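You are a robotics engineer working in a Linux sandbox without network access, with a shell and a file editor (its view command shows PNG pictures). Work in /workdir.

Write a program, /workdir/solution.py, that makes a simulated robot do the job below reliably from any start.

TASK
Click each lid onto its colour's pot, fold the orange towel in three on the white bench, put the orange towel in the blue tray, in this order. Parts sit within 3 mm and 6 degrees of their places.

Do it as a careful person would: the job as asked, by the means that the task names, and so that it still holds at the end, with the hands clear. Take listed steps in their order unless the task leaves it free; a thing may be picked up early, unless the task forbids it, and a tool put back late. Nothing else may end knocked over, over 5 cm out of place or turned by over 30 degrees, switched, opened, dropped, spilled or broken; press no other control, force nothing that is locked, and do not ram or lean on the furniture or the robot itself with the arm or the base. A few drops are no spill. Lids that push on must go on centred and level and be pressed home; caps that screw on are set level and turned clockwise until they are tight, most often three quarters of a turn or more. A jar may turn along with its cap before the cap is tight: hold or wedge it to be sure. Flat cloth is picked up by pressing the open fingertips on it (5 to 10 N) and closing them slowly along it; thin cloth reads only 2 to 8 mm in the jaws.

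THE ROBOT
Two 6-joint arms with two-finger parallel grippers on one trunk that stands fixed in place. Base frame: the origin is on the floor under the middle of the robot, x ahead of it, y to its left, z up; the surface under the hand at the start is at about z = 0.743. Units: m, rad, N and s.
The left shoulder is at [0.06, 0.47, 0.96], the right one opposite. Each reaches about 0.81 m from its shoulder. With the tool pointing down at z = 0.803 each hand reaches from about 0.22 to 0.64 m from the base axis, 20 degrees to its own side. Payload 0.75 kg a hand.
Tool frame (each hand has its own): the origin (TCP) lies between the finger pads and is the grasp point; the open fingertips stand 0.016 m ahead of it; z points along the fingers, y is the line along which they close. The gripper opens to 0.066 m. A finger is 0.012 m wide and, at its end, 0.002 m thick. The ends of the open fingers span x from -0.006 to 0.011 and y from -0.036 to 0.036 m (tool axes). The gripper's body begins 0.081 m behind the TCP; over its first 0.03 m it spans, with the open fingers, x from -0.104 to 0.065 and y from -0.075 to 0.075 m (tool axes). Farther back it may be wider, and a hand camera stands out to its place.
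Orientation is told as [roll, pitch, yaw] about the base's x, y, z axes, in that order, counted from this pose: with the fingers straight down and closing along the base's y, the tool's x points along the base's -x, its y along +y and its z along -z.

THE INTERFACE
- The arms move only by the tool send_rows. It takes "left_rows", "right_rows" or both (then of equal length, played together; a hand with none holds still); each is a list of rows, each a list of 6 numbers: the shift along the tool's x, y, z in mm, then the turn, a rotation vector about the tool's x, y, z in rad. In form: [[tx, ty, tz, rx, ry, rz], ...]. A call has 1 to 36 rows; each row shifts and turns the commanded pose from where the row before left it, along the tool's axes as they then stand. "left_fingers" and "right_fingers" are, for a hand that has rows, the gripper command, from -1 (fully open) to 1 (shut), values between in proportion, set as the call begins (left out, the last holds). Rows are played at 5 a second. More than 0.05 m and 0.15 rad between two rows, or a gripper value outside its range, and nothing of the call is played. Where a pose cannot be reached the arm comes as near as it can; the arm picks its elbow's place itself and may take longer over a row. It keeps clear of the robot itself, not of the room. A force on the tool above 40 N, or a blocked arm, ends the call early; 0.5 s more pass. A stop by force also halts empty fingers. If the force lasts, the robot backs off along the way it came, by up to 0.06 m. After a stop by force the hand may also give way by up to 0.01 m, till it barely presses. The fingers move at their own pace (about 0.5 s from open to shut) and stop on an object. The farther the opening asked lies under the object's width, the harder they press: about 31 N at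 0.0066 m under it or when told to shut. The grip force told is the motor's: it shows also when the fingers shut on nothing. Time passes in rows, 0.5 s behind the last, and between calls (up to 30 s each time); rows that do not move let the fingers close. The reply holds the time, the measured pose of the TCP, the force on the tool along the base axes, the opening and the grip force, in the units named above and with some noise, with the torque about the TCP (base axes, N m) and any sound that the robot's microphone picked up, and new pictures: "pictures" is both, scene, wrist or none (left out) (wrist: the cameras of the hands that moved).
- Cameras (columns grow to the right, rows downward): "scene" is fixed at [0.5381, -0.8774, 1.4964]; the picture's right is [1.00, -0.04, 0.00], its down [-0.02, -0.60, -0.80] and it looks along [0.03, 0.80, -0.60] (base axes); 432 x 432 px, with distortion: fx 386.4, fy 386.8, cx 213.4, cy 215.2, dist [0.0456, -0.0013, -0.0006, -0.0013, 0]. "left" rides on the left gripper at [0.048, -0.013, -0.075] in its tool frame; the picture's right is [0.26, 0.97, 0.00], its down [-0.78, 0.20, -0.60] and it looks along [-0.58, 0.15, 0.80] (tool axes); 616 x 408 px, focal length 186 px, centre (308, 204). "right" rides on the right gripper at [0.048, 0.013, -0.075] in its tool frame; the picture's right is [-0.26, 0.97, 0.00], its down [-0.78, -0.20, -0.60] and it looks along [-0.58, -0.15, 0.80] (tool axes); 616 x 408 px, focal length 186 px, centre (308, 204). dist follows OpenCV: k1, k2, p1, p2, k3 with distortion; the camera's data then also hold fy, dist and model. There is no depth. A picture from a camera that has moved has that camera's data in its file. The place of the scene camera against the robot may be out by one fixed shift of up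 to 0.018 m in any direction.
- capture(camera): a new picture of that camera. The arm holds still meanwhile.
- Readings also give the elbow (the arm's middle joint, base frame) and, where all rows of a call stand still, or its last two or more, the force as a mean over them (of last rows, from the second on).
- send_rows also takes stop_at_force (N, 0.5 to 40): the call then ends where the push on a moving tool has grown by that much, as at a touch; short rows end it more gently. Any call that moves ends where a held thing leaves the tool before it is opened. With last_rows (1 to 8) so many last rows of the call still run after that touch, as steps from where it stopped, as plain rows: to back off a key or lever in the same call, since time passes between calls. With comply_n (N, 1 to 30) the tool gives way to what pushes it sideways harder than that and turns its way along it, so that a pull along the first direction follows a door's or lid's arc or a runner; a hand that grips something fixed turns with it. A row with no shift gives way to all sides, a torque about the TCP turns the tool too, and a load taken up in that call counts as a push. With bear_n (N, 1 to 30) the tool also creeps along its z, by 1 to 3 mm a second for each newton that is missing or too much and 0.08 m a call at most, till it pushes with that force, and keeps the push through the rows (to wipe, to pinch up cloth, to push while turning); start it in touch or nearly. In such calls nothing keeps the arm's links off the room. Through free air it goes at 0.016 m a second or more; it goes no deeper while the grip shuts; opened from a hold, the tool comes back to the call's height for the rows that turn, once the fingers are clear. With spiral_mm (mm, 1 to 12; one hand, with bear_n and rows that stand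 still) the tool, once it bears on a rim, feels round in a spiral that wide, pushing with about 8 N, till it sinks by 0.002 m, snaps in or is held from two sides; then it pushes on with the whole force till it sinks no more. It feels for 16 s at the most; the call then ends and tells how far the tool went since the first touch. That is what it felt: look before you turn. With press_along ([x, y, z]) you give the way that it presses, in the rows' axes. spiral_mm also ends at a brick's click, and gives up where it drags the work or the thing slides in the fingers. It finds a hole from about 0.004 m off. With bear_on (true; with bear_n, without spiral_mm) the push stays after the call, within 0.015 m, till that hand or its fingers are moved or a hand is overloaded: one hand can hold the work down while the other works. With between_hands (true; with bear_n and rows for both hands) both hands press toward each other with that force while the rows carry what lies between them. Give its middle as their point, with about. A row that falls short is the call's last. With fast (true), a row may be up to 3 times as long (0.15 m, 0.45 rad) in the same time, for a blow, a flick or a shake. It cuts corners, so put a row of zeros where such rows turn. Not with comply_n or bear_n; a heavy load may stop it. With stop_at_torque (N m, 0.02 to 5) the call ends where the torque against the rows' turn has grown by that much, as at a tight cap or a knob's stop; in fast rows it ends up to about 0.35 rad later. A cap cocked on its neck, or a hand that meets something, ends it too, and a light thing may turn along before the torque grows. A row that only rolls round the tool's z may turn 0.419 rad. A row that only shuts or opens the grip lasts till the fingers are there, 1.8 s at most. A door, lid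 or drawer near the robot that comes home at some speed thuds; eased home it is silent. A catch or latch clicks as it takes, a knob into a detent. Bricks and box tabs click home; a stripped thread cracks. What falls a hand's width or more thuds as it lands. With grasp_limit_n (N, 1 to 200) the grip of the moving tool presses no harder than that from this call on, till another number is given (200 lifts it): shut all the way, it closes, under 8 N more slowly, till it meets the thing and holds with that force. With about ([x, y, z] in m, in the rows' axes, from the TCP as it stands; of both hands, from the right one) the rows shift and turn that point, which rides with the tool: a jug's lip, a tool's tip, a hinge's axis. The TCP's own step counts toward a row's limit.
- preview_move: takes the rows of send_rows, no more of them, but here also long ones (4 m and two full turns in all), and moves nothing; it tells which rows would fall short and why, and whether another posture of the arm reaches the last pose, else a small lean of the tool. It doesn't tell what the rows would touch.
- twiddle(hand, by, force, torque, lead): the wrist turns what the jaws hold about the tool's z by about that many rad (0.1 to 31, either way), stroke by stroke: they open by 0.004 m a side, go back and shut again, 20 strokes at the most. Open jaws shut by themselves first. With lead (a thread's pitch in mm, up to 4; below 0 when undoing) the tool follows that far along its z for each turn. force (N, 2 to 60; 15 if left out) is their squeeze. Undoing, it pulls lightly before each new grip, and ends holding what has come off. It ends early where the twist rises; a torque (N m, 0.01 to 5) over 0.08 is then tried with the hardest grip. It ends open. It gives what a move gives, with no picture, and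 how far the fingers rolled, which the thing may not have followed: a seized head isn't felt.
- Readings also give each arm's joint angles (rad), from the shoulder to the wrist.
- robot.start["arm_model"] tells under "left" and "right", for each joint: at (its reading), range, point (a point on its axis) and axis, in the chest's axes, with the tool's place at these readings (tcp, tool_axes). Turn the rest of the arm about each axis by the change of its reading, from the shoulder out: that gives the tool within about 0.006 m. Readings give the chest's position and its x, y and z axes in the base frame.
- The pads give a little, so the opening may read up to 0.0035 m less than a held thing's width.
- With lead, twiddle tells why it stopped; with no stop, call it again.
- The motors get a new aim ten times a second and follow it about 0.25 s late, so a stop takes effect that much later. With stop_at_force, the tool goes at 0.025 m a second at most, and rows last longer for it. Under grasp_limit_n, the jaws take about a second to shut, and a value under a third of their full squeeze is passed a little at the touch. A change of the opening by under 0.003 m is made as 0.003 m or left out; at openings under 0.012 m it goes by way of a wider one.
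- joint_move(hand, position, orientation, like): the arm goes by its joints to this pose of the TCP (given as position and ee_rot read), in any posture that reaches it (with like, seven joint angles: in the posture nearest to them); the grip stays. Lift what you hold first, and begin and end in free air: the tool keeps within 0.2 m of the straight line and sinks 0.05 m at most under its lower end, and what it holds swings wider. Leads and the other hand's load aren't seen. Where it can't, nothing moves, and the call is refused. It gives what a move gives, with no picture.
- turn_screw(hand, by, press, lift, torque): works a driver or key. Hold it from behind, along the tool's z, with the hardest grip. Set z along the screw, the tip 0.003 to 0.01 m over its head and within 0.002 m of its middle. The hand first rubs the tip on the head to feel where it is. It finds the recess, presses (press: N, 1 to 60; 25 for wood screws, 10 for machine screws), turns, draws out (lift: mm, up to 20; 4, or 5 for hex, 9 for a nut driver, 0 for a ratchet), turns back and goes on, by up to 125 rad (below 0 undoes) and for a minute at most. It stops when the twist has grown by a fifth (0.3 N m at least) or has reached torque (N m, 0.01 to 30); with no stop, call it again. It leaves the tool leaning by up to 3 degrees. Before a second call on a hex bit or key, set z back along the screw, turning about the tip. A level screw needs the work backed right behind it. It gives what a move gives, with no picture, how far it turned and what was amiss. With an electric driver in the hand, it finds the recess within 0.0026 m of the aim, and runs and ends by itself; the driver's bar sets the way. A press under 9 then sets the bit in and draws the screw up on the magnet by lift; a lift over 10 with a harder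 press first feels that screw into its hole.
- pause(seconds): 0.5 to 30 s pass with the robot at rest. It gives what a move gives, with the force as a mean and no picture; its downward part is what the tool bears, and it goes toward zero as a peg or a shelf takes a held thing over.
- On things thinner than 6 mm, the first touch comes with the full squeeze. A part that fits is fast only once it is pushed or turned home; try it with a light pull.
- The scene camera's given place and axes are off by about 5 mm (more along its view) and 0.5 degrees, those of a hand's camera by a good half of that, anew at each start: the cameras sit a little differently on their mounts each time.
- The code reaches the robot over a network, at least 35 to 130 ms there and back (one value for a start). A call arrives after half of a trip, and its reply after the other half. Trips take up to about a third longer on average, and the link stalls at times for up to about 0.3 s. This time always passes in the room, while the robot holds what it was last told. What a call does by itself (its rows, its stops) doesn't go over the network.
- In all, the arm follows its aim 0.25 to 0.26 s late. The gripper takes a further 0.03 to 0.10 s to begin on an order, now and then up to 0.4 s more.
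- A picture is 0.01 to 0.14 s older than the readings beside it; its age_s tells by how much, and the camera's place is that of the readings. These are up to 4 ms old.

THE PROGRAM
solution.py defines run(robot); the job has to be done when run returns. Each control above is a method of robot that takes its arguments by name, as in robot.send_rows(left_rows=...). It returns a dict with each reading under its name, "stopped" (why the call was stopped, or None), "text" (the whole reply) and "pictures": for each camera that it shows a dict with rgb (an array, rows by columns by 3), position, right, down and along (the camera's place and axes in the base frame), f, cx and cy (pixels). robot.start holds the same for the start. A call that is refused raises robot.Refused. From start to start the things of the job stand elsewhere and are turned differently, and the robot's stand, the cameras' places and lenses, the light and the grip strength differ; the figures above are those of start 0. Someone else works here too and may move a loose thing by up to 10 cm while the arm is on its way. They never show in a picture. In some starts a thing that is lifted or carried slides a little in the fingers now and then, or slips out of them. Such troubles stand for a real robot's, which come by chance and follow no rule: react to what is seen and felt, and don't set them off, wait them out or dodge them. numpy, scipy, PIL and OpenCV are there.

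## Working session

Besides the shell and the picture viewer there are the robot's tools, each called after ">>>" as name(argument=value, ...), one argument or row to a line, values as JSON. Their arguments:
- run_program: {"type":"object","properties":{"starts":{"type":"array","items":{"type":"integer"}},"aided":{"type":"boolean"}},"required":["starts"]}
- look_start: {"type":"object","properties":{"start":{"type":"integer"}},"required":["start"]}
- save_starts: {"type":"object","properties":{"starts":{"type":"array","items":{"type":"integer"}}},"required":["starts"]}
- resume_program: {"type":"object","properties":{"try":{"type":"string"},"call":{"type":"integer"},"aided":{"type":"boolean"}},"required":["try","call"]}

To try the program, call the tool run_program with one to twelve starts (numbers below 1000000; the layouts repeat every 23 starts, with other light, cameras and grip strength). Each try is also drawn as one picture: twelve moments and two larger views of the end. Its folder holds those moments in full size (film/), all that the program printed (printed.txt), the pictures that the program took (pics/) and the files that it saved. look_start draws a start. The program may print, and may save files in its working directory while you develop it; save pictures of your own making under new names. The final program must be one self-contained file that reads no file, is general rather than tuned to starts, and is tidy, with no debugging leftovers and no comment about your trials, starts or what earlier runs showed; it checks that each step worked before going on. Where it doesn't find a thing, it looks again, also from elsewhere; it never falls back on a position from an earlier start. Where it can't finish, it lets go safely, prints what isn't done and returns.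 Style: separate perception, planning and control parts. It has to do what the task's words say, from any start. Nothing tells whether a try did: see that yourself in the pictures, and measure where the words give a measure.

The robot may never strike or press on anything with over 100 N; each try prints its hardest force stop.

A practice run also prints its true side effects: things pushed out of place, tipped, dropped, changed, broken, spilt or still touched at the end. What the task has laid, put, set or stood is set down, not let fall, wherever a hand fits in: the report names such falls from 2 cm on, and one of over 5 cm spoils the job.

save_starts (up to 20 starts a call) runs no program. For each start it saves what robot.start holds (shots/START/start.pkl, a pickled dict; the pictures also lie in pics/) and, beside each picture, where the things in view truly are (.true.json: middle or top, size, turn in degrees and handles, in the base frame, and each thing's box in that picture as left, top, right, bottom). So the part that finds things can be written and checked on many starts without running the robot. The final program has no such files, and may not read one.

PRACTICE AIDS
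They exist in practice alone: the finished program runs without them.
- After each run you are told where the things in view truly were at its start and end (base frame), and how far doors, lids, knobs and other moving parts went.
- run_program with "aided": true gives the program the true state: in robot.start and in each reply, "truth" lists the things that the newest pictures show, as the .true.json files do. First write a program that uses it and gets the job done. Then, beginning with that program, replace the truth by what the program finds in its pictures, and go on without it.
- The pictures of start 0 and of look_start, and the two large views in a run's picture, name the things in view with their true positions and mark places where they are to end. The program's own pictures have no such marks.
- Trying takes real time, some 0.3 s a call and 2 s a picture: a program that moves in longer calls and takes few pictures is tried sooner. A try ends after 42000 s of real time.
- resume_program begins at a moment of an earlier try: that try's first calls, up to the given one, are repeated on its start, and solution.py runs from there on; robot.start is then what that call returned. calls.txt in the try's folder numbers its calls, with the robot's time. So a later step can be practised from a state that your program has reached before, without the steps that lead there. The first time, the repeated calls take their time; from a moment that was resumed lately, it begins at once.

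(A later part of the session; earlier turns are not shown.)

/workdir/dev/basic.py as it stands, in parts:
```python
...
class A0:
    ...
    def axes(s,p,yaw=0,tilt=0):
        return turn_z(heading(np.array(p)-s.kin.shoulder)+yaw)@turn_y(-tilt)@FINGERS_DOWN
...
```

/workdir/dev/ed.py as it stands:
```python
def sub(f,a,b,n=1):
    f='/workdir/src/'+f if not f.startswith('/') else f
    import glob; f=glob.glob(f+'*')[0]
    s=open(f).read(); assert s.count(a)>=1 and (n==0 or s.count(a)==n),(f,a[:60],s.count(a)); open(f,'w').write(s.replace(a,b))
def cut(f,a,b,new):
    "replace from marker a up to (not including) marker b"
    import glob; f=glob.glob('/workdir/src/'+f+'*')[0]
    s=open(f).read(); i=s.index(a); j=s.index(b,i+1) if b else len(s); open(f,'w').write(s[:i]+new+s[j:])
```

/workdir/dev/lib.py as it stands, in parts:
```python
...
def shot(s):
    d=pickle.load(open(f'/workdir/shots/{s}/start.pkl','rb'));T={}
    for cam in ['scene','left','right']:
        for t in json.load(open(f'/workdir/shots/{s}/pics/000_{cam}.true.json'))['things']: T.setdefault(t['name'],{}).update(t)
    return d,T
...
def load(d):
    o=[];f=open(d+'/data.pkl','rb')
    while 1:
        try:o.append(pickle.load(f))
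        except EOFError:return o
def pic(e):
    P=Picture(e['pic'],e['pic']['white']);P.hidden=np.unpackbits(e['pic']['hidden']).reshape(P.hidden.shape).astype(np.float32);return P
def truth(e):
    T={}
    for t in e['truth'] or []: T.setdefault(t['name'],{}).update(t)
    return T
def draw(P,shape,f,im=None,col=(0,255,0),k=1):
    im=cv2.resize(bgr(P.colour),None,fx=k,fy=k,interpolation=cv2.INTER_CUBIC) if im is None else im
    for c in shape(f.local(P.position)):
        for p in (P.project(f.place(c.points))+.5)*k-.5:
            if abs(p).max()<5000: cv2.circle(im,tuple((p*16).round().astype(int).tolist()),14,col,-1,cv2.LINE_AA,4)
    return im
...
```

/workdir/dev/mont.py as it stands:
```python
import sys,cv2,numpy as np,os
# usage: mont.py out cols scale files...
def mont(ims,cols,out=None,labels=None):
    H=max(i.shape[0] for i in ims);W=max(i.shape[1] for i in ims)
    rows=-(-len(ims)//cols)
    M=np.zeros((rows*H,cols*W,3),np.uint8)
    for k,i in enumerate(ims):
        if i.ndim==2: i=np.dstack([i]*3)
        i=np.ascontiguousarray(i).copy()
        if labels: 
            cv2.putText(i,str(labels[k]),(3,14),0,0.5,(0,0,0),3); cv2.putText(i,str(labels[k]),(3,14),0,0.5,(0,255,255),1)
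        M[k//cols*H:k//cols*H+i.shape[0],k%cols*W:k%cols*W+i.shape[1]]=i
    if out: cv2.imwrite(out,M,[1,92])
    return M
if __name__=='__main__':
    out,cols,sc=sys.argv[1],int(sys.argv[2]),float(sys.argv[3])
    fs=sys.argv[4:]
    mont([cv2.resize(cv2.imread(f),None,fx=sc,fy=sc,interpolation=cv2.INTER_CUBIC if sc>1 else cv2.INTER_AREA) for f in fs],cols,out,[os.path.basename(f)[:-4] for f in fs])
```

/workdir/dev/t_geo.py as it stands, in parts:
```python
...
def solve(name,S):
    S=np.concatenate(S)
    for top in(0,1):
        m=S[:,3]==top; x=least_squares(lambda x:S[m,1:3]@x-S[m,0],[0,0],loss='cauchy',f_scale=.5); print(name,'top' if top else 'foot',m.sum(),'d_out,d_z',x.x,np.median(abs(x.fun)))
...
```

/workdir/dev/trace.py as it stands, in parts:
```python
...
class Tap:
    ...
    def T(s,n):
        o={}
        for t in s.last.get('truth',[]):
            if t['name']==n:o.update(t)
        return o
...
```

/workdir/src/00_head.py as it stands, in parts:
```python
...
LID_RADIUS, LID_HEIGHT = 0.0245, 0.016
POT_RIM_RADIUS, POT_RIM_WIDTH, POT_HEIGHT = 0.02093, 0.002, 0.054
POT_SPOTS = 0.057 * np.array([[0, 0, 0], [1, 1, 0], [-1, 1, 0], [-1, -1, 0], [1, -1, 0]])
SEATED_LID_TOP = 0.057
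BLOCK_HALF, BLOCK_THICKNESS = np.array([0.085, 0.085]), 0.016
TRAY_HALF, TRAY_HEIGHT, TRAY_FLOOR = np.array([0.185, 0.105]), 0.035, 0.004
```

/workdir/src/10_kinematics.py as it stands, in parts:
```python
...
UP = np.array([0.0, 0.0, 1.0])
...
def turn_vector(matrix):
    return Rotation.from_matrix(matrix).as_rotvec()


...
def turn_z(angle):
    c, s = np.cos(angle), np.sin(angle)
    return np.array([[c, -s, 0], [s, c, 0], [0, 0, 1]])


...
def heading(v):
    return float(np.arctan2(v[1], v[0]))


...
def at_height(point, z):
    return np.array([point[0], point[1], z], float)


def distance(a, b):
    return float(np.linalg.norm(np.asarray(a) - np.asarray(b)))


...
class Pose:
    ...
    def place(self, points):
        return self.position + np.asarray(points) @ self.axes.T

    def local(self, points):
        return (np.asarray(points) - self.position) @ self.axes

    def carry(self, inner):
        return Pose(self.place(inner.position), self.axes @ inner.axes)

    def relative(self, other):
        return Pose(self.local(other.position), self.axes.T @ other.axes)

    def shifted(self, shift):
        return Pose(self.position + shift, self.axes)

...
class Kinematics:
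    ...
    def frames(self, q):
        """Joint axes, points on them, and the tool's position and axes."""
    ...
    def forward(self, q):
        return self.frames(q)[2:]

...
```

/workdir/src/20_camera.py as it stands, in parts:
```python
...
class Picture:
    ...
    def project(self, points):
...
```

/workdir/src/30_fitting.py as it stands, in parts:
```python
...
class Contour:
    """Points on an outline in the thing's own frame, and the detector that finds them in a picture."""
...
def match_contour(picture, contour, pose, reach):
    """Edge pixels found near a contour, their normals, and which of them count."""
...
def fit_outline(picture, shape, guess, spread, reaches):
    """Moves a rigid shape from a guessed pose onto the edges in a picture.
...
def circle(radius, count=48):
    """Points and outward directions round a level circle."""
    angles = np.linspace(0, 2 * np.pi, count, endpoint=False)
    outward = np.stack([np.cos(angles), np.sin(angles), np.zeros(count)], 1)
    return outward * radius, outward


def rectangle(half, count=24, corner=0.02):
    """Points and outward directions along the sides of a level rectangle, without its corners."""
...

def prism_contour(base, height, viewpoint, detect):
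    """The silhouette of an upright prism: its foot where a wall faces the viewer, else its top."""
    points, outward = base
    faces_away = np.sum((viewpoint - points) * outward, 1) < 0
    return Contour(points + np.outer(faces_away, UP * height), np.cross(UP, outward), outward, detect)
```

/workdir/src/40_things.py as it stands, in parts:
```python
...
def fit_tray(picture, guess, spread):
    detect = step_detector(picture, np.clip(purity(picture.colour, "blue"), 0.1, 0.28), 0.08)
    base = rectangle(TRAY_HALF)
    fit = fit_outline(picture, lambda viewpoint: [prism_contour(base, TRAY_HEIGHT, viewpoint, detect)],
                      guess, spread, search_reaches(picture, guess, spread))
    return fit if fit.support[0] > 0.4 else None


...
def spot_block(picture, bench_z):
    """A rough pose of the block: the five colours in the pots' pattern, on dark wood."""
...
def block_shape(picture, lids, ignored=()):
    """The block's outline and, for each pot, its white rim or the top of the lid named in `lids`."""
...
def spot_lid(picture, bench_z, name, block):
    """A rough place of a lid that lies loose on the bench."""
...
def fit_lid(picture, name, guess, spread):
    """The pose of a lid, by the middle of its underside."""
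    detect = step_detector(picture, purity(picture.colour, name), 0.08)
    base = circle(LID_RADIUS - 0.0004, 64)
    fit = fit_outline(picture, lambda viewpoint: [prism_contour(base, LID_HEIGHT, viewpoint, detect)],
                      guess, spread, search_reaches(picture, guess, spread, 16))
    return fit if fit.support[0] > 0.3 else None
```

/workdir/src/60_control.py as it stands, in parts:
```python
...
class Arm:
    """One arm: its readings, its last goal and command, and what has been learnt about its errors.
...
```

View /workdir/view/a.jpg

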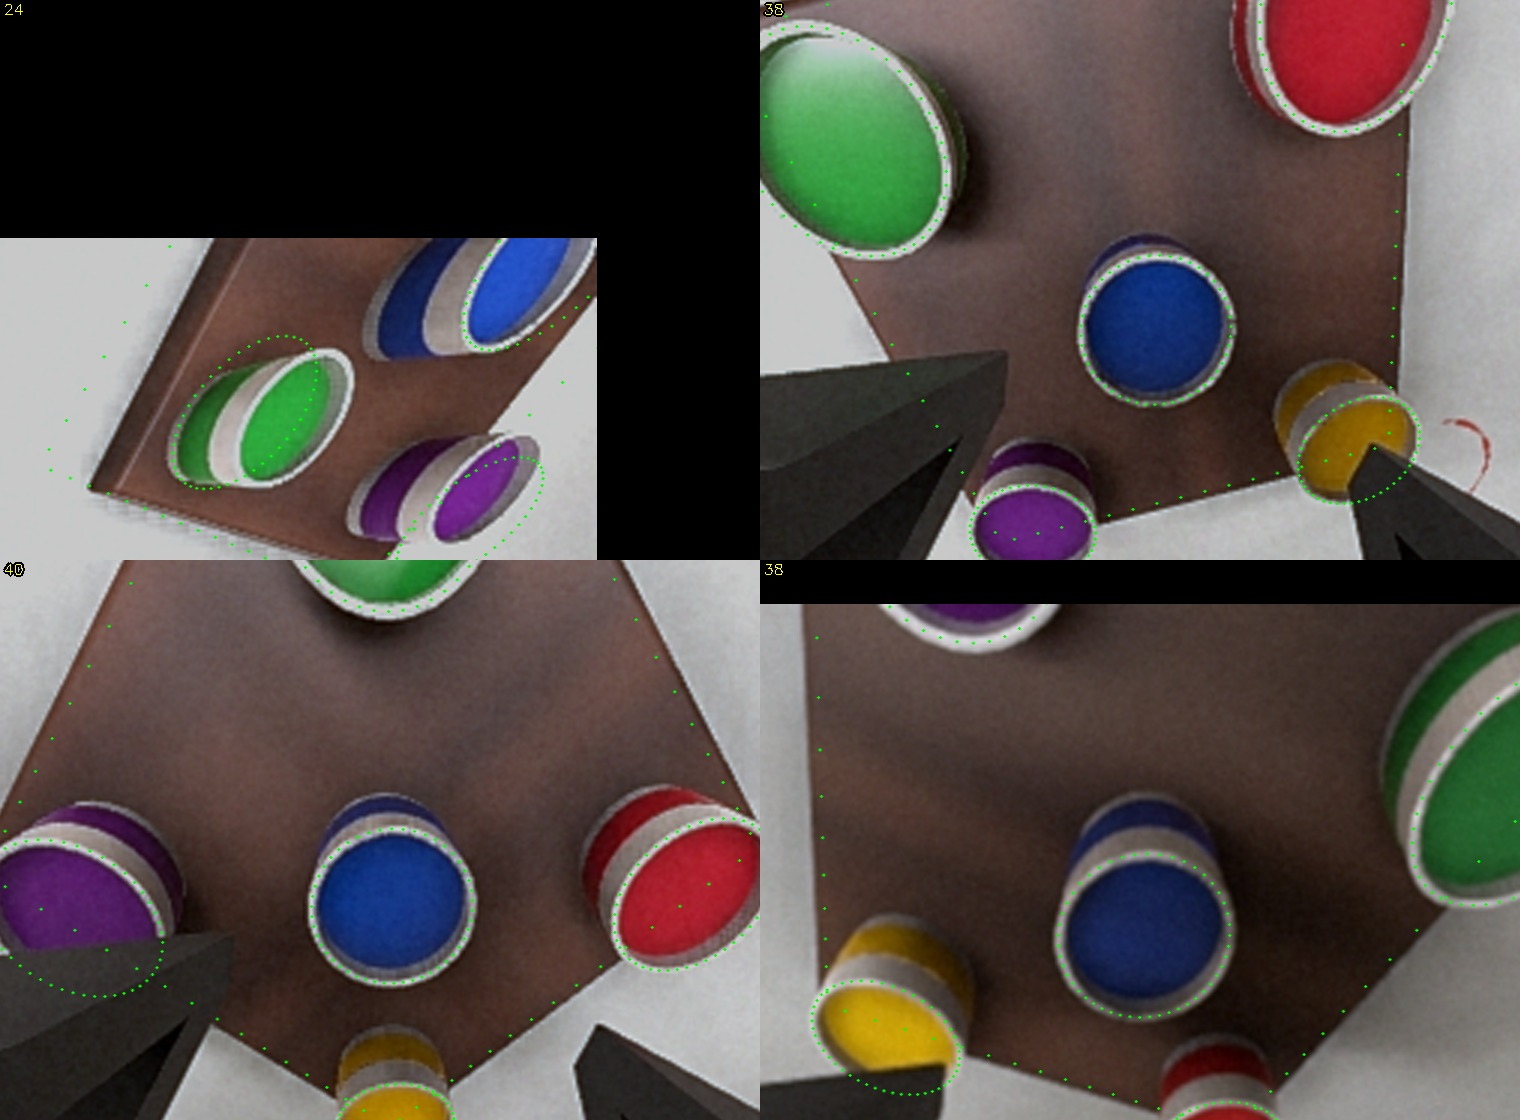

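```bash
cd /workdir/dev && cat > t_cal3.py <<'EOF'
from lib import *
import lib
E=[]
for d in sorted(glob.glob('/workdir/runs/007*')):
    for e in load(d):
        if e['kind']=='pic' and e['cam']=='left':
            P=pic(e);T=truth(e);t=T.get('paint pot block')
            if not t: continue
            z=t['foot_top_z'][0]
            if distance(t['centre'],P.position)<.22 and e['n']<44: E.append((P,spot_block(P,z)))
S0=POT_SPOTS/.057
for sp,th in [(.057,.016),(.057,.018),(.057,.02),(.057,.022),(.0565,.02),(.0575,.02),(.058,.02),(.056,.02)]:
    lib.POT_SPOTS=S0*sp;lib.BLOCK_THICKNESS=th;o=[];m=[]
    for P,b in E:
        sh=block_shape(P,{});f=fit_outline(P,sh,b,[.008,.008,.02,.08,.08,.08],(14,11,8,6,4,3,2.5));o.append(f.support)
        mm=[]
        for c in sh(f.local(P.position)):
            ed,no,fo=match_contour(P,c,f,4);ms=np.sum((ed-P.project(f.place(c.points)))*no,1)[fo];mm.append((fo.mean(),np.median(ms) if len(ms) else 0,np.median(abs(ms)) if len(ms) else 0))
        m.append(mm)
    m=np.array(m);print(sp,th,np.mean(o,0),'found',m[...,0].mean(0),'bias',m[...,1].mean(0).round(2),'abs',m[...,2].mean(0).round(2))
EOF
python t_cal3.py
```

```text
0.057 0.016 [0.988 0.363 0.345 0.456 0.324 0.113] found [0.991 0.384 0.345 0.463 0.326 0.312] bias [-0.12  0.64  0.01 -0.    0.08  1.6 ] abs [0.15 0.71 0.16 0.16 0.19 1.62]
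0.057 0.018 [0.991 0.387 0.338 0.458 0.326 0.215] found [0.991 0.394 0.338 0.463 0.322 0.347] bias [-0.13  0.53  0.04  0.02  0.15  0.98] abs [0.15 0.55 0.16 0.15 0.23 1.  ]
0.057 0.02 [0.991 0.389 0.333 0.463 0.331 0.3  ] found [0.991 0.394 0.336 0.463 0.329 0.378] bias [-0.08  0.31  0.07  0.05 -0.    0.41] abs [0.12 0.34 0.16 0.1  0.12 0.55]
0.057 0.022 [0.991 0.389 0.336 0.463 0.331 0.351] found [0.991 0.394 0.336 0.465 0.333 0.42 ] bias [-0.02  0.09  0.04  0.07 -0.1  -0.12] abs [0.12 0.26 0.15 0.15 0.3  0.46]
0.0565 0.02 [0.991 0.391 0.331 0.458 0.322 0.38 ] found [0.991 0.394 0.336 0.461 0.326 0.422] bias [-0.35  0.02 -0.1  -0.09 -0.12  0.21] abs [0.35 0.22 0.16 0.17 0.24 0.29]
0.0575 0.02 [0.991 0.359 0.331 0.454 0.34  0.26 ] found [0.991 0.382 0.333 0.461 0.338 0.342] bias [0.12 0.67 0.33 0.2  0.14 0.45] abs [0.17 0.67 0.36 0.23 0.21 0.47]
0.058 0.02 [0.991 0.275 0.299 0.405 0.338 0.255] found [0.991 0.38  0.326 0.465 0.338 0.316] bias [0.26 1.17 0.66 0.42 0.31 0.23] abs [0.28 1.2  0.69 0.45 0.39 0.35]
0.056 0.02 [0.988 0.391 0.324 0.426 0.326 0.411] found [0.991 0.396 0.336 0.456 0.329 0.425] bias [-0.54 -0.3  -0.31 -0.22 -0.32 -0.17] abs [0.54 0.43 0.35 0.26 0.38 0.22]
```

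```bash
cd /workdir/dev && python - <<'EOF'
from ed import *
sub('00','0.02093, 0.002','0.02085, 0.002');sub('00','POT_SPOTS = 0.057 ','POT_SPOTS = 0.0568 ');sub('00','0.085]), 0.016','0.085]), 0.0205')
EOF
cat > t_cal.py <<'EOF'
from lib import *
st=shot(0)[0]
K={h:Arm(h,st).kinematics for h in('left','right')}
import os
if not os.path.exists('cal.pkl'):
  ALL={}
  for d in sorted(glob.glob('/workdir/runs/007*')):
    D=load(d); S={'left':[],'right':[]}
    for e in D:
        if e['kind']!='pic' or e['n']>47: continue
        P=pic(e);T=truth(e)
        for n in T:
            if 'foot_top_z' not in T[n]: continue
            t=T[n];z=t['foot_top_z'][0]; g=Pose(at_height(t['centre'],z),turn_z(np.radians(t['yaw']+90)))
            if distance(g.position,P.position)>(.6 if n=='blue tray' else .3): continue
            if n=='blue tray': f=fit_tray(P,g,[.04,.04,.03,.07,.07,.07])
            elif 'lid' in n:
                c=spot_lid(P,z,n.split()[0],None); f=c is not None and distance(c,g.position)<.04 and fit_lid(P,n.split()[0],Pose(c,np.eye(3)),[.01,.01,.02,.1,.1,1])
                if f and f.support[0]<.8:f=None
            else:
                b=spot_block(P,z); f=b and fit_outline(P,block_shape(P,{}),b,[.008,.008,.02,.08,.08,.08],(14,11,8,6,4,3,2.5))
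                if f and f.support.mean()<.3: f=None
            if f: S[e['cam']].append((e['joints'],tuple(Pose(*e['pose']).relative(f)),tuple(g),f.covariance,n,f.support))
    ALL[d]=S
  pickle.dump(ALL,open('cal.pkl','wb'))
ALL=pickle.load(open('cal.pkl','rb'))
for mode in (0,1,2):
  for d,S in ALL.items():
    for h,s in S.items():
        def res(x,raw=False):
            o=[];w_=[]
            for q,loc,g,C,n,_ in s:
                g=Pose(*g)
                tool=Pose(*K[h].forward(q+x[:6]))
                if mode==1: tool=tool.shifted(x[6:9])
                if mode==2: tool=tool.shifted(tool.axes@x[6:9])
                w=tool.carry(Pose(*loc))
                dy=heading(w.axes[:,0])-heading(g.axes[:,0])
                rv=turn_vector(w.axes@g.axes.T@turn_z(-dy if 'lid' in n else -np.pi/2*np.round(dy/(np.pi/2))))
                r=np.r_[w.position-g.position,rv]
                ax,pts,_,_=K[h].frames(q);J=np.vstack([np.cross(ax,g.position-pts).T,ax.T])
                CC=4*C+J@np.diag(np.square([.002,.001,.001,.004,.004,.004]))@J.T+np.diag(np.square([.0005]*3+[.002,.002,.006]))
                w_.append(np.linalg.solve(np.linalg.cholesky(CC),r));o.append(np.r_[r[:3]*1000,np.degrees(rv)])
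            return np.array(o) if raw else np.r_[np.ravel(w_),x[6:9]/.03,x[:6]/.1]
        sol=least_squares(res,np.zeros(9),loss='soft_l1');x=sol.x; r=res(x,True)
        print(mode,d[-8:],h[0],len(s),'cost %.0f'%sol.cost,'offs',np.degrees(x[:6]).round(1),(x[6:]*1000).round(1),'after',np.sqrt((r**2).mean(0)).round(1))
        if 'start10' in d and mode==0:
            for a,a0,b in zip(r,res(0*x,True),s): print('   ',a0.round(1),a.round(1),b[5].mean().round(1),b[4][:8])
EOF
python t_cal.py
```

```text
0 _start10 l 16 cost 39 offs [ 2.6  0.3 -0.9 -7.3  1.8  1. ] [0. 0. 0.] after [3.1 5.3 3.9 1.3 2.7 0.3]
    [ -4.6 -23.   23.5  -3.8   4.8   2.5] [-1.4 -7.   1.8  1.  -0.7 -0.1] 1.0 blue tra
    [ 11.6 -18.   33.9  -4.6   4.1   3. ] [-6.6 -8.7  4.9  0.3 -0.2 -0.9] 0.5 blue tra
    [ -7.8 -13.4  -0.7  -2.9  -2.5  -0.1] [-1.   1.1  1.4  2.5 -5.2  0.1] 1.0 red pot 
    [-12.1 -11.3  -1.7  -2.9   0.5   0. ] [-1.   0.4  0.2  1.5 -3.8  0.1] 1.0 yellow p
    [-29.6  -6.9  -6.   -5.5   4.5   0.2] [-9.  -3.  10.5 -0.7  0.4  0. ] 0.9 red pot 
    [ 37.2 -13.4  27.4  -4.6   3.7   5.5] [  2.9 -16.5   2.7  -0.   -0.7   0.1] 0.5 blue tra
    [  2.4 -13.9   0.4  -2.7  -4.9  -0.1] [-0.5  2.2  2.7  2.9 -3.5  0.1] 1.0 green po
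    [-29.3 -18.   -8.1  -6.9   2.3   0.2] [-3.1 -4.4  7.6 -1.8  0.2  0. ] 1.0 purple p
    [-4.5 -0.3 -0.6 -4.   2.9  0.1] [-1.1  1.   2.5  1.2  0.5 -0. ] 1.0 red pot 
    [ -8.9 -13.9  -0.8  -5.1  -4.2  -0.2] [ 0.2  1.   1.2 -0.7 -6.5  0.1] 1.0 blue pot
    [  0.3 -16.4   0.7  -3.1  -4.3  -0.1] [-0.1  2.2  2.8  1.9 -3.7  0.1] 1.0 purple p
    [-7.2 -3.5 -2.9 -4.9  0.7  0. ] [-2.   1.9  2.8  0.8  1.5 -0. ] 1.0 green po
    [ -0.8 -14.6  -4.3  -7.2   1.4   1.5] [-0.1  1.7 -1.5  0.  -0.2 -0.2] 0.5 paint po
    [ -0.4 -13.1  -3.6  -7.9   1.1   1.4] [-0.1  2.1 -0.7 -0.6 -0.5 -0.3] 0.5 paint po
    [ 2.7  0.9 -0.4 -6.6  1.3  4.9] [ 0.4 -0.8  0.4 -0.7  0.3 -0.5] 0.4 paint po
    [ 2.7  0.4 -0.3 -6.5  1.3  4.8] [ 0.2 -0.7  0.2 -0.6  0.3 -0.5] 0.4 paint po
0 _start10 r 6 cost 10 offs [-0.9 -0.4 -0.2  2.9  0.9 -3.1] [0. 0. 0.] after [1.4 3.8 1.  0.6 0.4 0.1]
    [  3.2 -15.    6.3  -0.5  -2.9  -2.2] [ 0.1 -6.5 -0.2  1.1 -0.3 -0.2] 0.5 blue tra
    [ 13.4 -13.5   0.7  -2.2  -1.8  -1.1] [ 2.6  1.8 -1.3  0.  -0.2 -0. ] 0.7 blue tra
    [  7.9 -12.6  -5.3  -2.7  -1.4  -1.5] [-0.1  1.2 -1.3 -0.1 -0.2 -0. ] 0.6 blue tra
    [  6.5 -11.2  -3.3  -2.8  -1.4  -1.3] [-0.9  1.4  0.8 -0.2 -0.3 -0. ] 0.7 blue tra
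    [  7.9 -15.3   5.6  -0.5  -3.2  -1.3] [ 0.6 -5.9 -0.8  1.1 -0.9  0.1] 0.9 blue tra
    [ 7.6 -6.4 -3.4 -1.5 -0.8 -1. ] [ 1.7  1.1 -1.2 -0.3 -0.1  0. ] 0.6 blue tra
0 _start19 l 12 cost 24 offs [ 1.5 -0.8  0.5 -3.8 -0.2  0.7] [0. 0. 0.] after [2.1 2.8 2.2 1.  3.1 0.4]
0 _start19 r 6 cost 16 offs [-0.5 -1.9  1.7  3.1 -2.1  4.8] [0. 0. 0.] after [1.9 3.4 2.5 1.  0.6 0.3]
0 7_start3 l 15 cost 31 offs [ 1.7 -0.3 -0.  -4.7  0.7  0.4] [0. 0. 0.] after [2.7 3.4 3.  1.1 2.8 0.2]
0 7_start3 r 7 cost 20 offs [ 2.6 -0.8  0.6 -5.4 -1.1  5.8] [0. 0. 0.] after [2.9 3.5 2.7 1.  0.6 0.4]
1 _start10 l 16 cost 29 offs [ 2.5 -0.3 -0.9 -7.4  2.6  0.8] [ 2.4 -3.5 -5. ] after [2.7 4.9 3.2 1.4 2.6 0.2]
1 _start10 r 6 cost 7 offs [-1.2  1.1 -0.2  2.8 -0.3 -3.4] [-5.   1.4  9.7] after [1.2 2.9 1.5 0.6 0.4 0.1]
1 _start19 l 12 cost 17 offs [ 1.3 -1.2 -0.2 -4.   0.8  0.5] [-1.4 -3.  -8.3] after [1.3 3.1 1.5 1.  3.2 0.4]
1 _start19 r 6 cost 7 offs [-1.2  0.9  1.1  2.7 -3.6  4.3] [-10.7   2.6  16.9] after [1.6 2.  1.8 0.5 0.7 0.1]
1 7_start3 l 15 cost 21 offs [ 1.5 -1.1  0.2 -5.   1.4  0.3] [ 2.6 -3.7 -5.3] after [1.6 2.8 2.4 1.1 2.8 0.2]
1 7_start3 r 7 cost 11 offs [ 1.2  0.9  0.9 -5.9 -2.5  5. ] [-9.  11.  12.8] after [2.7 2.6 3.1 0.8 0.5 0.3]
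2 _start10 l 16 cost 36 offs [ 2.4  0.4 -1.1 -7.5  2.1  0.9] [-0.9 -2.9 -0.1] after [3.1 5.1 3.9 1.5 2.6 0.2]
2 _start10 r 6 cost 5 offs [-0.9  1.  -0.5  2.9  0.1 -3.2] [ 3.3  1.4 -8.5] after [1.2 2.  1.2 0.5 0.3 0.1]
2 _start19 l 12 cost 19 offs [ 1.3 -0.4  0.6 -3.9 -0.9  0.5] [ 1.2 -2.4 -4.3] after [2.1 2.5 2.9 1.  3.2 0.4]
2 _start19 r 6 cost 9 offs [-0.6  0.4  0.6  3.1 -2.6  4.8] [  4.4   1.2 -12.5] after [2.  1.7 1.7 0.5 0.7 0.2]
2 7_start3 l 15 cost 29 offs [ 1.6 -0.3 -0.2 -4.9  1.   0.4] [-0.4 -2.5  0.4] after [2.7 3.  3.  1.1 2.8 0.2]
2 7_start3 r 7 cost 13 offs [ 2.3  0.9  0.7 -5.8 -2.3  6. ] [  1.7   4.2 -12.4] after [2.6 2.2 3.3 0.8 0.4 0.3]
```

```bash
cd /workdir/dev && cat > t_tray.py <<'EOF'
from lib import *
ims=[];lab=[]
for d in ('007_start10',):
    D=load('/workdir/runs/'+d)
    for e in D:
        if e['kind']!='pic' or e['cam']!='right': continue
        P=pic(e);T=truth(e);n='blue tray'
        if n not in T or 'centre' not in T[n]: continue
        t=T[n];z=t['foot_top_z'][0]; g=Pose(at_height(t['centre'],z),turn_z(np.radians(t['yaw']+90)))
        f=fit_tray(P,g,[.04,.04,.03,.07,.07,.07])
        if not f: continue
        im=draw(P,lambda v:[prism_contour(rectangle(TRAY_HALF),TRAY_HEIGHT,v,None)],f,k=1.5)
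        ims.append(im[:420]);lab.append(e['n'])
mont(ims[:6],2,'/workdir/view/a.jpg',lab)
EOF
python t_tray.py
```

```text
(no output)
```

View /workdir/view/a.jpg

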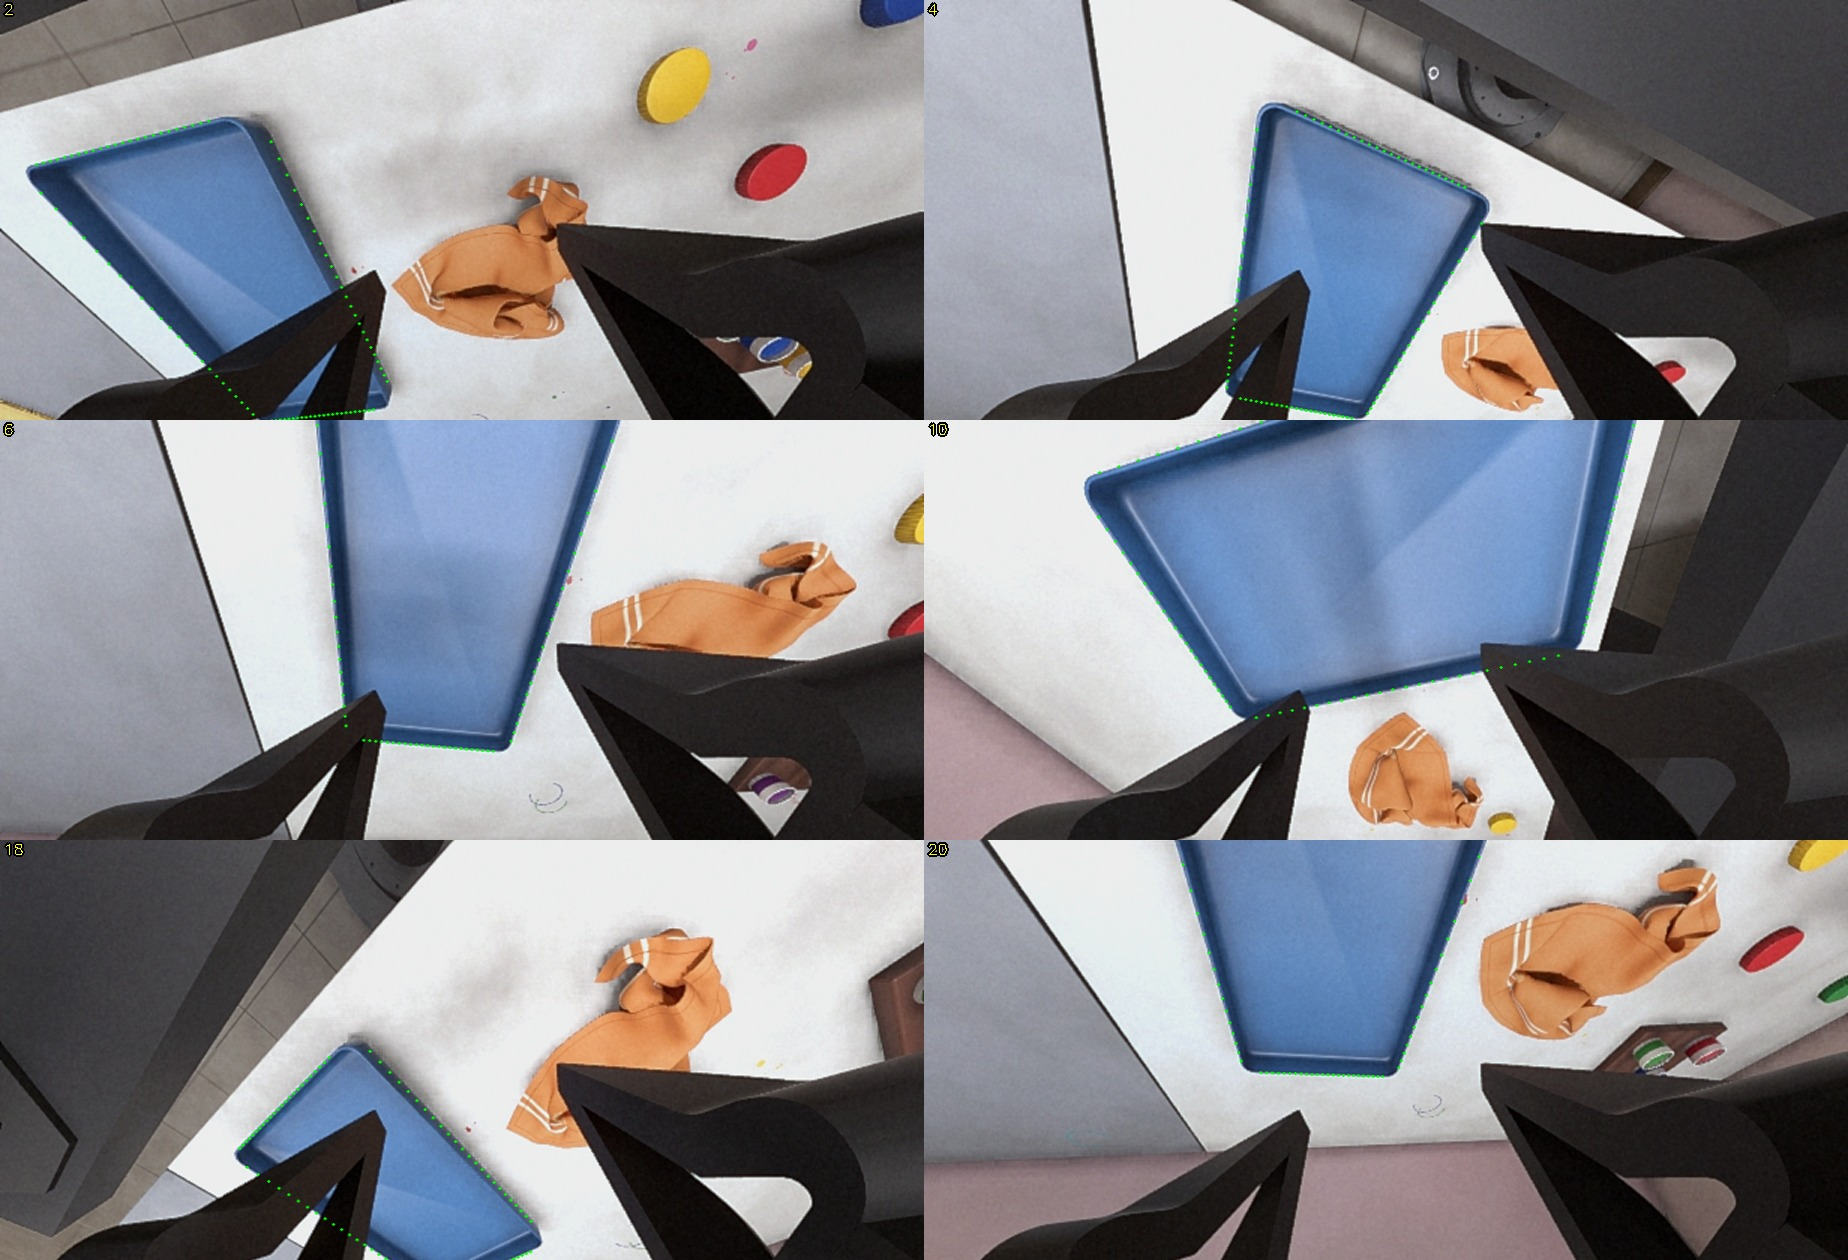

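```bash
cd /workdir/dev && python - <<'EOF'
from ed import *
cut('30','def prism_contour',None,'''def prism_contour(base, height, viewpoint, detect, foot_inset=0.0):
    """The silhouette of an upright prism: its foot where a wall faces the viewer, else its top."""
    points, outward = base
    faces_away = np.sum((viewpoint - points - UP * height) * (outward * height - UP * foot_inset), 1) < 0
    return Contour(points + np.where(faces_away[:, None], UP * height, -foot_inset * outward), np.cross(UP, outward),
                   outward, detect)


''')
sub('40','TRAY_HEIGHT, viewpoint, detect)]','TRAY_HEIGHT, viewpoint, detect, TRAY_FOOT_INSET)]')
sub('40','base = circle(LID_RADIUS - 0.0004, 64)','base = circle(LID_RADIUS, 64)')
sub('00','TRAY_HALF, TRAY_HEIGHT, TRAY_FLOOR = np.array([0.185, 0.105]), 0.035, 0.004','TRAY_HALF, TRAY_HEIGHT, TRAY_FLOOR, TRAY_FOOT_INSET = np.array([0.185, 0.105]), 0.035, 0.004, 0.003')
EOF
sed -i 's/^import os$/import os,lib\nlib.TRAY_FOOT_INSET=float(sys.argv[1]); lib.TRAY_HALF=TRAY_HALF+float(sys.argv[2])/; s/if .start10. in d and mode==0/if len(sys.argv)>3 and mode==0/; s/for mode in (0,1,2)/for mode in (0,1)/' t_cal.py
for a in "0.003 0" "0.005 0" "0.003 -0.001"; do rm -f cal.pkl; echo $a; python t_cal.py $a; done
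```

```text
0.003 0
0 _start10 l 14 cost 25 offs [ 2.6  0.4 -1.1 -7.2  2.   1. ] [0. 0. 0.] after [2.4 3.6 2.5 1.1 2.9 0.2]
0 _start10 r 7 cost 6 offs [-0.9 -0.  -0.7  2.9  1.2 -3. ] [0. 0. 0.] after [1.2 2.4 0.8 0.4 0.4 0.2]
0 _start19 l 13 cost 21 offs [ 1.5 -0.7  0.3 -3.8  0.   0.7] [0. 0. 0.] after [1.7 1.9 2.1 1.1 2.9 0.4]
0 _start19 r 6 cost 9 offs [-0.6 -1.3  0.9  3.1 -1.5  4.9] [0. 0. 0.] after [1.7 2.4 1.9 0.5 0.4 0.2]
0 7_start3 l 13 cost 24 offs [ 1.8 -0.3 -0.3 -4.8  1.   0.4] [0. 0. 0.] after [2.7 2.7 2.4 1.1 3.  0.2]
0 7_start3 r 7 cost 9 offs [ 2.3 -0.2 -0.2 -5.3 -0.5  5.5] [0. 0. 0.] after [1.8 2.2 1.5 0.5 0.3 0.4]
1 _start10 l 14 cost 18 offs [ 2.4 -0.1 -0.8 -7.3  2.4  0.8] [ 2.4 -3.5 -2. ] after [2.  3.2 1.5 1.2 2.8 0.2]
1 _start10 r 7 cost 4 offs [-0.8  0.7  0.2  2.9 -0.3 -2.9] [ 0.1 -1.2  9.6] after [1.3 2.1 1.1 0.4 0.4 0.2]
1 _start19 l 13 cost 16 offs [ 1.2 -0.8 -0.2 -3.9  0.5  0.5] [-1.9 -3.  -4.2] after [1.1 2.4 2.1 1.1 3.  0.3]
1 _start19 r 6 cost 3 offs [-0.9  0.8 -0.2  2.8 -2.2  4.6] [-8.3 -0.7  9.6] after [1.3 1.5 1.1 0.2 0.5 0.1]
1 7_start3 l 13 cost 14 offs [ 1.5 -0.6  0.2 -4.9  1.2  0.2] [ 2.6 -4.4 -0.5] after [1.6 2.1 2.2 1.1 2.9 0.2]
1 7_start3 r 7 cost 4 offs [ 1.3  0.9  0.1 -5.6 -1.5  5. ] [-5.6  8.3  9. ] after [1.4 1.4 1.7 0.5 0.3 0.3]
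0.005 0
0 _start10 l 14 cost 23 offs [ 2.6  0.4 -1.1 -7.2  2.   1. ] [0. 0. 0.] after [2.7 2.5 2.9 1.1 2.9 0.3]
0 _start10 r 7 cost 4 offs [-1.1 -0.1 -0.6  3.1  1.2 -3.2] [0. 0. 0.] after [1.1 1.5 1.1 0.3 0.3 0.2]
0 _start19 l 13 cost 19 offs [ 1.5 -0.7  0.3 -3.8  0.   0.6] [0. 0. 0.] after [2.  1.4 2.2 1.1 2.9 0.3]
0 _start19 r 6 cost 7 offs [-0.6 -1.4  1.   3.1 -1.6  4.9] [0. 0. 0.] after [1.7 1.6 2.  0.4 0.3 0.1]
0 7_start3 l 13 cost 22 offs [ 1.8 -0.3 -0.3 -4.8  1.   0.4] [0. 0. 0.] after [2.6 2.3 2.4 1.1 3.  0.1]
0 7_start3 r 7 cost 6 offs [ 2.1 -0.2 -0.2 -5.1 -0.5  5.3] [0. 0. 0.] after [1.4 1.4 0.9 0.3 0.2 0.3]
1 _start10 l 14 cost 15 offs [ 2.4 -0.  -0.8 -7.3  2.4  0.8] [ 2.3 -3.5 -1.8] after [2.1 2.1 1.8 1.1 2.8 0.3]
1 _start10 r 7 cost 2 offs [-0.8  0.5 -0.   3.1  0.  -3. ] [ 0.4 -2.9  6.8] after [1.1 1.3 0.8 0.3 0.3 0.1]
1 _start19 l 13 cost 14 offs [ 1.2 -0.8 -0.2 -3.9  0.4  0.5] [-2.1 -3.  -3.9] after [1.3 1.8 2.2 1.1 3.  0.3]
1 _start19 r 6 cost 2 offs [-0.8  0.5 -0.5  2.9 -1.6  4.7] [-7.5 -2.7  5.5] after [1.3 0.9 0.8 0.2 0.3 0.1]
1 7_start3 l 13 cost 12 offs [ 1.4 -0.6  0.2 -4.9  1.1  0.2] [ 2.5 -4.5 -0.3] after [1.5 1.6 2.2 1.1 2.9 0.2]
1 7_start3 r 7 cost 2 offs [ 1.3  0.6  0.  -5.4 -1.2  4.9] [-4.9  6.7  6.7] after [0.7 0.5 0.8 0.3 0.3 0.2]
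0.003 -0.001
0 _start10 l 14 cost 24 offs [ 2.6  0.4 -1.1 -7.2  2.   1. ] [0. 0. 0.] after [2.4 2.8 2.8 1.1 2.9 0.3]
0 _start10 r 7 cost 2 offs [-1.   0.2 -0.7  2.9  1.  -3.1] [0. 0. 0.] after [0.7 1.4 0.4 0.4 0.4 0.2]
0 _start19 l 13 cost 19 offs [ 1.5 -0.7  0.3 -3.8  0.   0.6] [0. 0. 0.] after [1.8 1.3 2.3 1.1 2.9 0.4]
0 _start19 r 6 cost 5 offs [-0.6 -1.   0.9  3.  -1.6  4.9] [0. 0. 0.] after [1.4 1.6 1.4 0.3 0.4 0.1]
0 7_start3 l 13 cost 24 offs [ 1.8 -0.2 -0.3 -4.7  1.   0.4] [0. 0. 0.] after [2.8 2.  2.8 1.1 3.  0.1]
0 7_start3 r 7 cost 6 offs [ 2.3  0.1 -0.3 -5.3 -0.6  5.5] [0. 0. 0.] after [1.4 1.3 1.3 0.4 0.3 0.4]
1 _start10 l 14 cost 16 offs [ 2.4 -0.  -0.8 -7.3  2.5  0.8] [ 2.4 -3.8 -1.6] after [1.9 2.4 1.6 1.2 2.8 0.3]
1 _start10 r 7 cost 2 offs [-0.7  0.4 -0.1  2.9  0.3 -2.9] [ 1.4 -1.9  4.2] after [0.7 1.4 0.6 0.3 0.3 0.1]
1 _start19 l 13 cost 15 offs [ 1.2 -0.8 -0.2 -3.9  0.5  0.5] [-1.9 -3.1 -4. ] after [1.1 1.7 2.2 1.1 3.  0.3]
1 _start19 r 6 cost 2 offs [-0.8  0.4 -0.5  2.8 -1.6  4.7] [-6.6 -1.4  3.4] after [0.9 0.9 0.9 0.3 0.4 0.1]
1 7_start3 l 13 cost 13 offs [ 1.4 -0.6  0.2 -4.9  1.2  0.2] [ 2.6 -4.8 -0.1] after [1.5 1.3 2.4 1.1 2.9 0.2]
1 7_start3 r 7 cost 2 offs [ 1.4  0.6 -0.1 -5.5 -1.   5. ] [-4.   7.8  4.2] after [1.2 0.7 1.2 0.4 0.3 0.3]
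```

```bash
cd /workdir/dev && python - <<'EOF'
from lib import *
for s in range(23):
    d,T=shot(s);b=T['white bench'];B=Pose(np.array(b['top']),turn_z(np.radians(b['yaw']+90)))
    L=np.array([B.local(T[k]['centre']) for k in T if 'lid' in k]);bl=B.local(T['paint pot block']['centre']);tr=B.local(T['blue tray']['centre']);tw=B.local(T['orange towel']['centre'])
    W=np.array([T[k]['centre'] for k in T if 'lid' in k]);r=np.hypot(*(W[:,:2]-[.06,.47]).T)
    dd=min(distance(a,c) for a,c in itertools.combinations(L,2))
    K=Pose(np.array(T['paint pot block']['centre']),turn_z(np.radians(T['paint pot block']['yaw'])))
    print(s,b['size'],len(L),'lid-wall %.3f lid-near %.3f block-wall %.3f'%(b['size'][0]/2-L[:,1].max(),L[:,0].min()+b['size'][1]/2,b['size'][0]/2-bl[1]),'r %.2f %.2f'%(r.min(),r.max()),'lid-lid %.3f lid-block %.3f'%(dd,abs(K.local(W)[:,:2]).max(1).min()-.085),'tray',T['blue tray']['centre'][:2],'towel',T['orange towel']['centre'][:2],'block',T['paint pot block']['centre'][:2],b['yaw'])
print(Arm('left',d).kinematics.limits)
EOF
```

```text
0 [1.18, 0.68] 5 lid-wall 0.098 lid-near 0.063 block-wall 0.224 r 0.27 0.43 lid-lid 0.089 lid-block 0.102 tray [0.46, -0.215] towel [0.41, 0.078] block [0.593, 0.523] -89.0
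1 [1.18, 0.68] 5 lid-wall 0.185 lid-near 0.067 block-wall 0.173 r 0.27 0.50 lid-lid 0.127 lid-block 0.062 tray [0.494, -0.294] towel [0.507, 0.033] block [0.583, 0.497] -88.0
2 [1.18, 0.68] 5 lid-wall 0.149 lid-near 0.089 block-wall 0.342 r 0.30 0.56 lid-lid 0.115 lid-block 0.063 tray [0.426, -0.339] towel [0.487, -0.022] block [0.54, 0.273] -94.0
3 [1.18, 0.68] 5 lid-wall 0.089 lid-near 0.076 block-wall 0.259 r 0.30 0.46 lid-lid 0.103 lid-block 0.080 tray [0.449, -0.314] towel [0.475, 0.085] block [0.644, 0.385] -91.0
4 [1.18, 0.68] 5 lid-wall 0.192 lid-near 0.102 block-wall 0.228 r 0.41 0.58 lid-lid 0.093 lid-block 0.109 tray [0.451, -0.331] towel [0.525, -0.005] block [0.74, 0.383] -94.0
5 [1.18, 0.68] 5 lid-wall 0.176 lid-near 0.064 block-wall 0.164 r 0.34 0.58 lid-lid 0.108 lid-block 0.070 tray [0.407, -0.352] towel [0.412, -0.048] block [0.616, 0.425] -97.0
6 [1.18, 0.68] 5 lid-wall 0.085 lid-near 0.063 block-wall 0.287 r 0.32 0.53 lid-lid 0.148 lid-block 0.057 tray [0.442, -0.337] towel [0.458, -0.009] block [0.614, 0.322] -96.0Traceback (most recent call last):
  File "<stdin>", line 3, in <module>
KeyError: 'white bench'
```

```bash
cd /workdir/dev && python - <<'EOF'
from lib import *
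for s in range(7,23):
    d,T=shot(s);t=T['blue tray']
    b=T.get('white bench') or dict(top=Pose(np.array(t['centre']),turn_z(np.radians(t['yaw']+90))).place([.115,.37,0]),yaw=t['yaw'],size=[1.18,.6801])
    B=Pose(np.array(b['top']),turn_z(np.radians(b['yaw']+90)))
    L=np.array([B.local(T[k]['centre']) for k in T if 'lid' in k]);bl=B.local(T['paint pot block']['centre']);tr=B.local(T['blue tray']['centre']);tw=B.local(T['orange towel']['centre'])
    W=np.array([T[k]['centre'] for k in T if 'lid' in k]);r=np.hypot(*(W[:,:2]-[.06,.47]).T)
    dd=min(distance(a,c) for a,c in itertools.combinations(L,2))
    K=Pose(np.array(T['paint pot block']['centre']),turn_z(np.radians(T['paint pot block']['yaw'])))
    print(s,b['size'][1],len(L),'l-wall %.3f l-near %.3f b-wall %.2f'%(b['size'][0]/2-L[:,1].max(),L[:,0].min()+b['size'][1]/2,b['size'][0]/2-bl[1]),'r %.2f %.2f'%(r.min(),r.max()),'l-l %.3f l-b %.3f'%(dd,abs(K.local(W)[:,:2]).max(1).min()-.085),'tray',T['blue tray']['centre'][:2],'tw',T['orange towel']['centre'][:2],'b',T['paint pot block']['centre'][:2],b['yaw'],tr[:2])
print(Arm('left',d).kinematics.limits.T)
EOF
```

```text
7 0.6801 5 l-wall 0.079 l-near 0.098 b-wall 0.37 r 0.37 0.58 l-l 0.120 l-b 0.088 tray [0.441, -0.34] tw [0.559, -0.036] b [0.717, 0.225] -97.0 [-0.115 -0.37 ]
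8 0.68 5 l-wall 0.179 l-near 0.053 b-wall 0.37 r 0.28 0.46 l-l 0.104 l-b 0.131 tray [0.447, -0.318] tw [0.523, 0.07] b [0.637, 0.267] -92.0 [-0.118 -0.37 ]
9 0.68 5 l-wall 0.149 l-near 0.070 b-wall 0.21 r 0.29 0.56 l-l 0.083 l-b 0.105 tray [0.415, -0.381] tw [0.491, -0.066] b [0.591, 0.356] -96.0 [-0.12 -0.37]
10 0.68 5 l-wall 0.140 l-near 0.051 b-wall 0.35 r 0.26 0.42 l-l 0.129 l-b 0.118 tray [0.435, -0.326] tw [0.462, -0.019] b [0.61, 0.273] -92.0 [-0.123 -0.37 ]
11 0.68 5 l-wall 0.113 l-near 0.085 b-wall 0.15 r 0.33 0.58 l-l 0.080 l-b 0.082 tray [0.412, -0.367] tw [0.503, -0.055] b [0.645, 0.419] -97.0 [-0.118 -0.371]
12 0.68 5 l-wall 0.158 l-near 0.054 b-wall 0.18 r 0.36 0.64 l-l 0.093 l-b 0.082 tray [0.513, -0.38] tw [0.593, -0.079] b [0.594, 0.399] -95.0 [-0.118 -0.371]
13 0.6801 5 l-wall 0.088 l-near 0.086 b-wall 0.25 r 0.33 0.44 l-l 0.103 l-b 0.098 tray [0.436, -0.249] tw [0.555, 0.093] b [0.612, 0.447] -96.0 [-0.115 -0.37 ]
14 0.68 5 l-wall 0.087 l-near 0.053 b-wall 0.22 r 0.27 0.51 l-l 0.100 l-b 0.112 tray [0.442, -0.313] tw [0.448, 0.033] b [0.617, 0.424] -90.0 [-0.123 -0.369]
15 0.68 5 l-wall 0.044 l-near 0.058 b-wall 0.21 r 0.35 0.62 l-l 0.105 l-b 0.047 tray [0.437, -0.29] tw [0.471, 0.035] b [0.657, 0.445] -96.0 [-0.117 -0.371]
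16 0.68 5 l-wall 0.189 l-near 0.058 b-wall 0.33 r 0.32 0.46 l-l 0.089 l-b 0.113 tray [0.453, -0.287] tw [0.433, 0.044] b [0.665, 0.34] -92.0 [-0.118 -0.37 ]
17 0.68 5 l-wall 0.098 l-near 0.041 b-wall 0.21 r 0.26 0.52 l-l 0.130 l-b 0.089 tray [0.431, -0.273] tw [0.468, 0.051] b [0.634, 0.457] -95.0 [-0.119 -0.37 ]
18 0.6801 5 l-wall 0.213 l-near 0.029 b-wall 0.17 r 0.34 0.67 l-l 0.084 l-b 0.124 tray [0.46, -0.304] tw [0.569, 0.026] b [0.67, 0.473] -96.0 [-0.115 -0.37 ]
19 0.68 5 l-wall 0.101 l-near 0.077 b-wall 0.24 r 0.32 0.53 l-l 0.108 l-b 0.095 tray [0.451, -0.265] tw [0.536, 0.088] b [0.711, 0.432] -95.0 [-0.12 -0.37]
20 0.68 5 l-wall 0.151 l-near 0.056 b-wall 0.26 r 0.24 0.53 l-l 0.121 l-b 0.123 tray [0.444, -0.307] tw [0.409, 0.006] b [0.645, 0.388] -91.0 [-0.118 -0.37 ]
21 0.68 5 l-wall 0.063 l-near 0.038 b-wall 0.25 r 0.27 0.62 l-l 0.134 l-b 0.080 tray [0.442, -0.36] tw [0.484, 0.031] b [0.472, 0.354] -93.0 [-0.12 -0.37]
22 0.68 5 l-wall 0.053 l-near 0.063 b-wall 0.20 r 0.24 0.49 l-l 0.075 l-b 0.102 tray [0.44, -0.002] tw [0.497, 0.308] b [0.526, 0.763] -88.0 [-0.12  -0.369]
[[-3.054 -1.815  0.035 -3.054 -1.833 -3.054]
 [ 3.054  1.222  3.107  3.054  2.199  3.054]]
```

```bash
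cd /workdir && python dev/mont.py view/a.jpg 3 1 shots/{15,21,22}/pics/000_scene.png shots/{15,21,22}/pics/000_left.png
```

```text
(no output)
```

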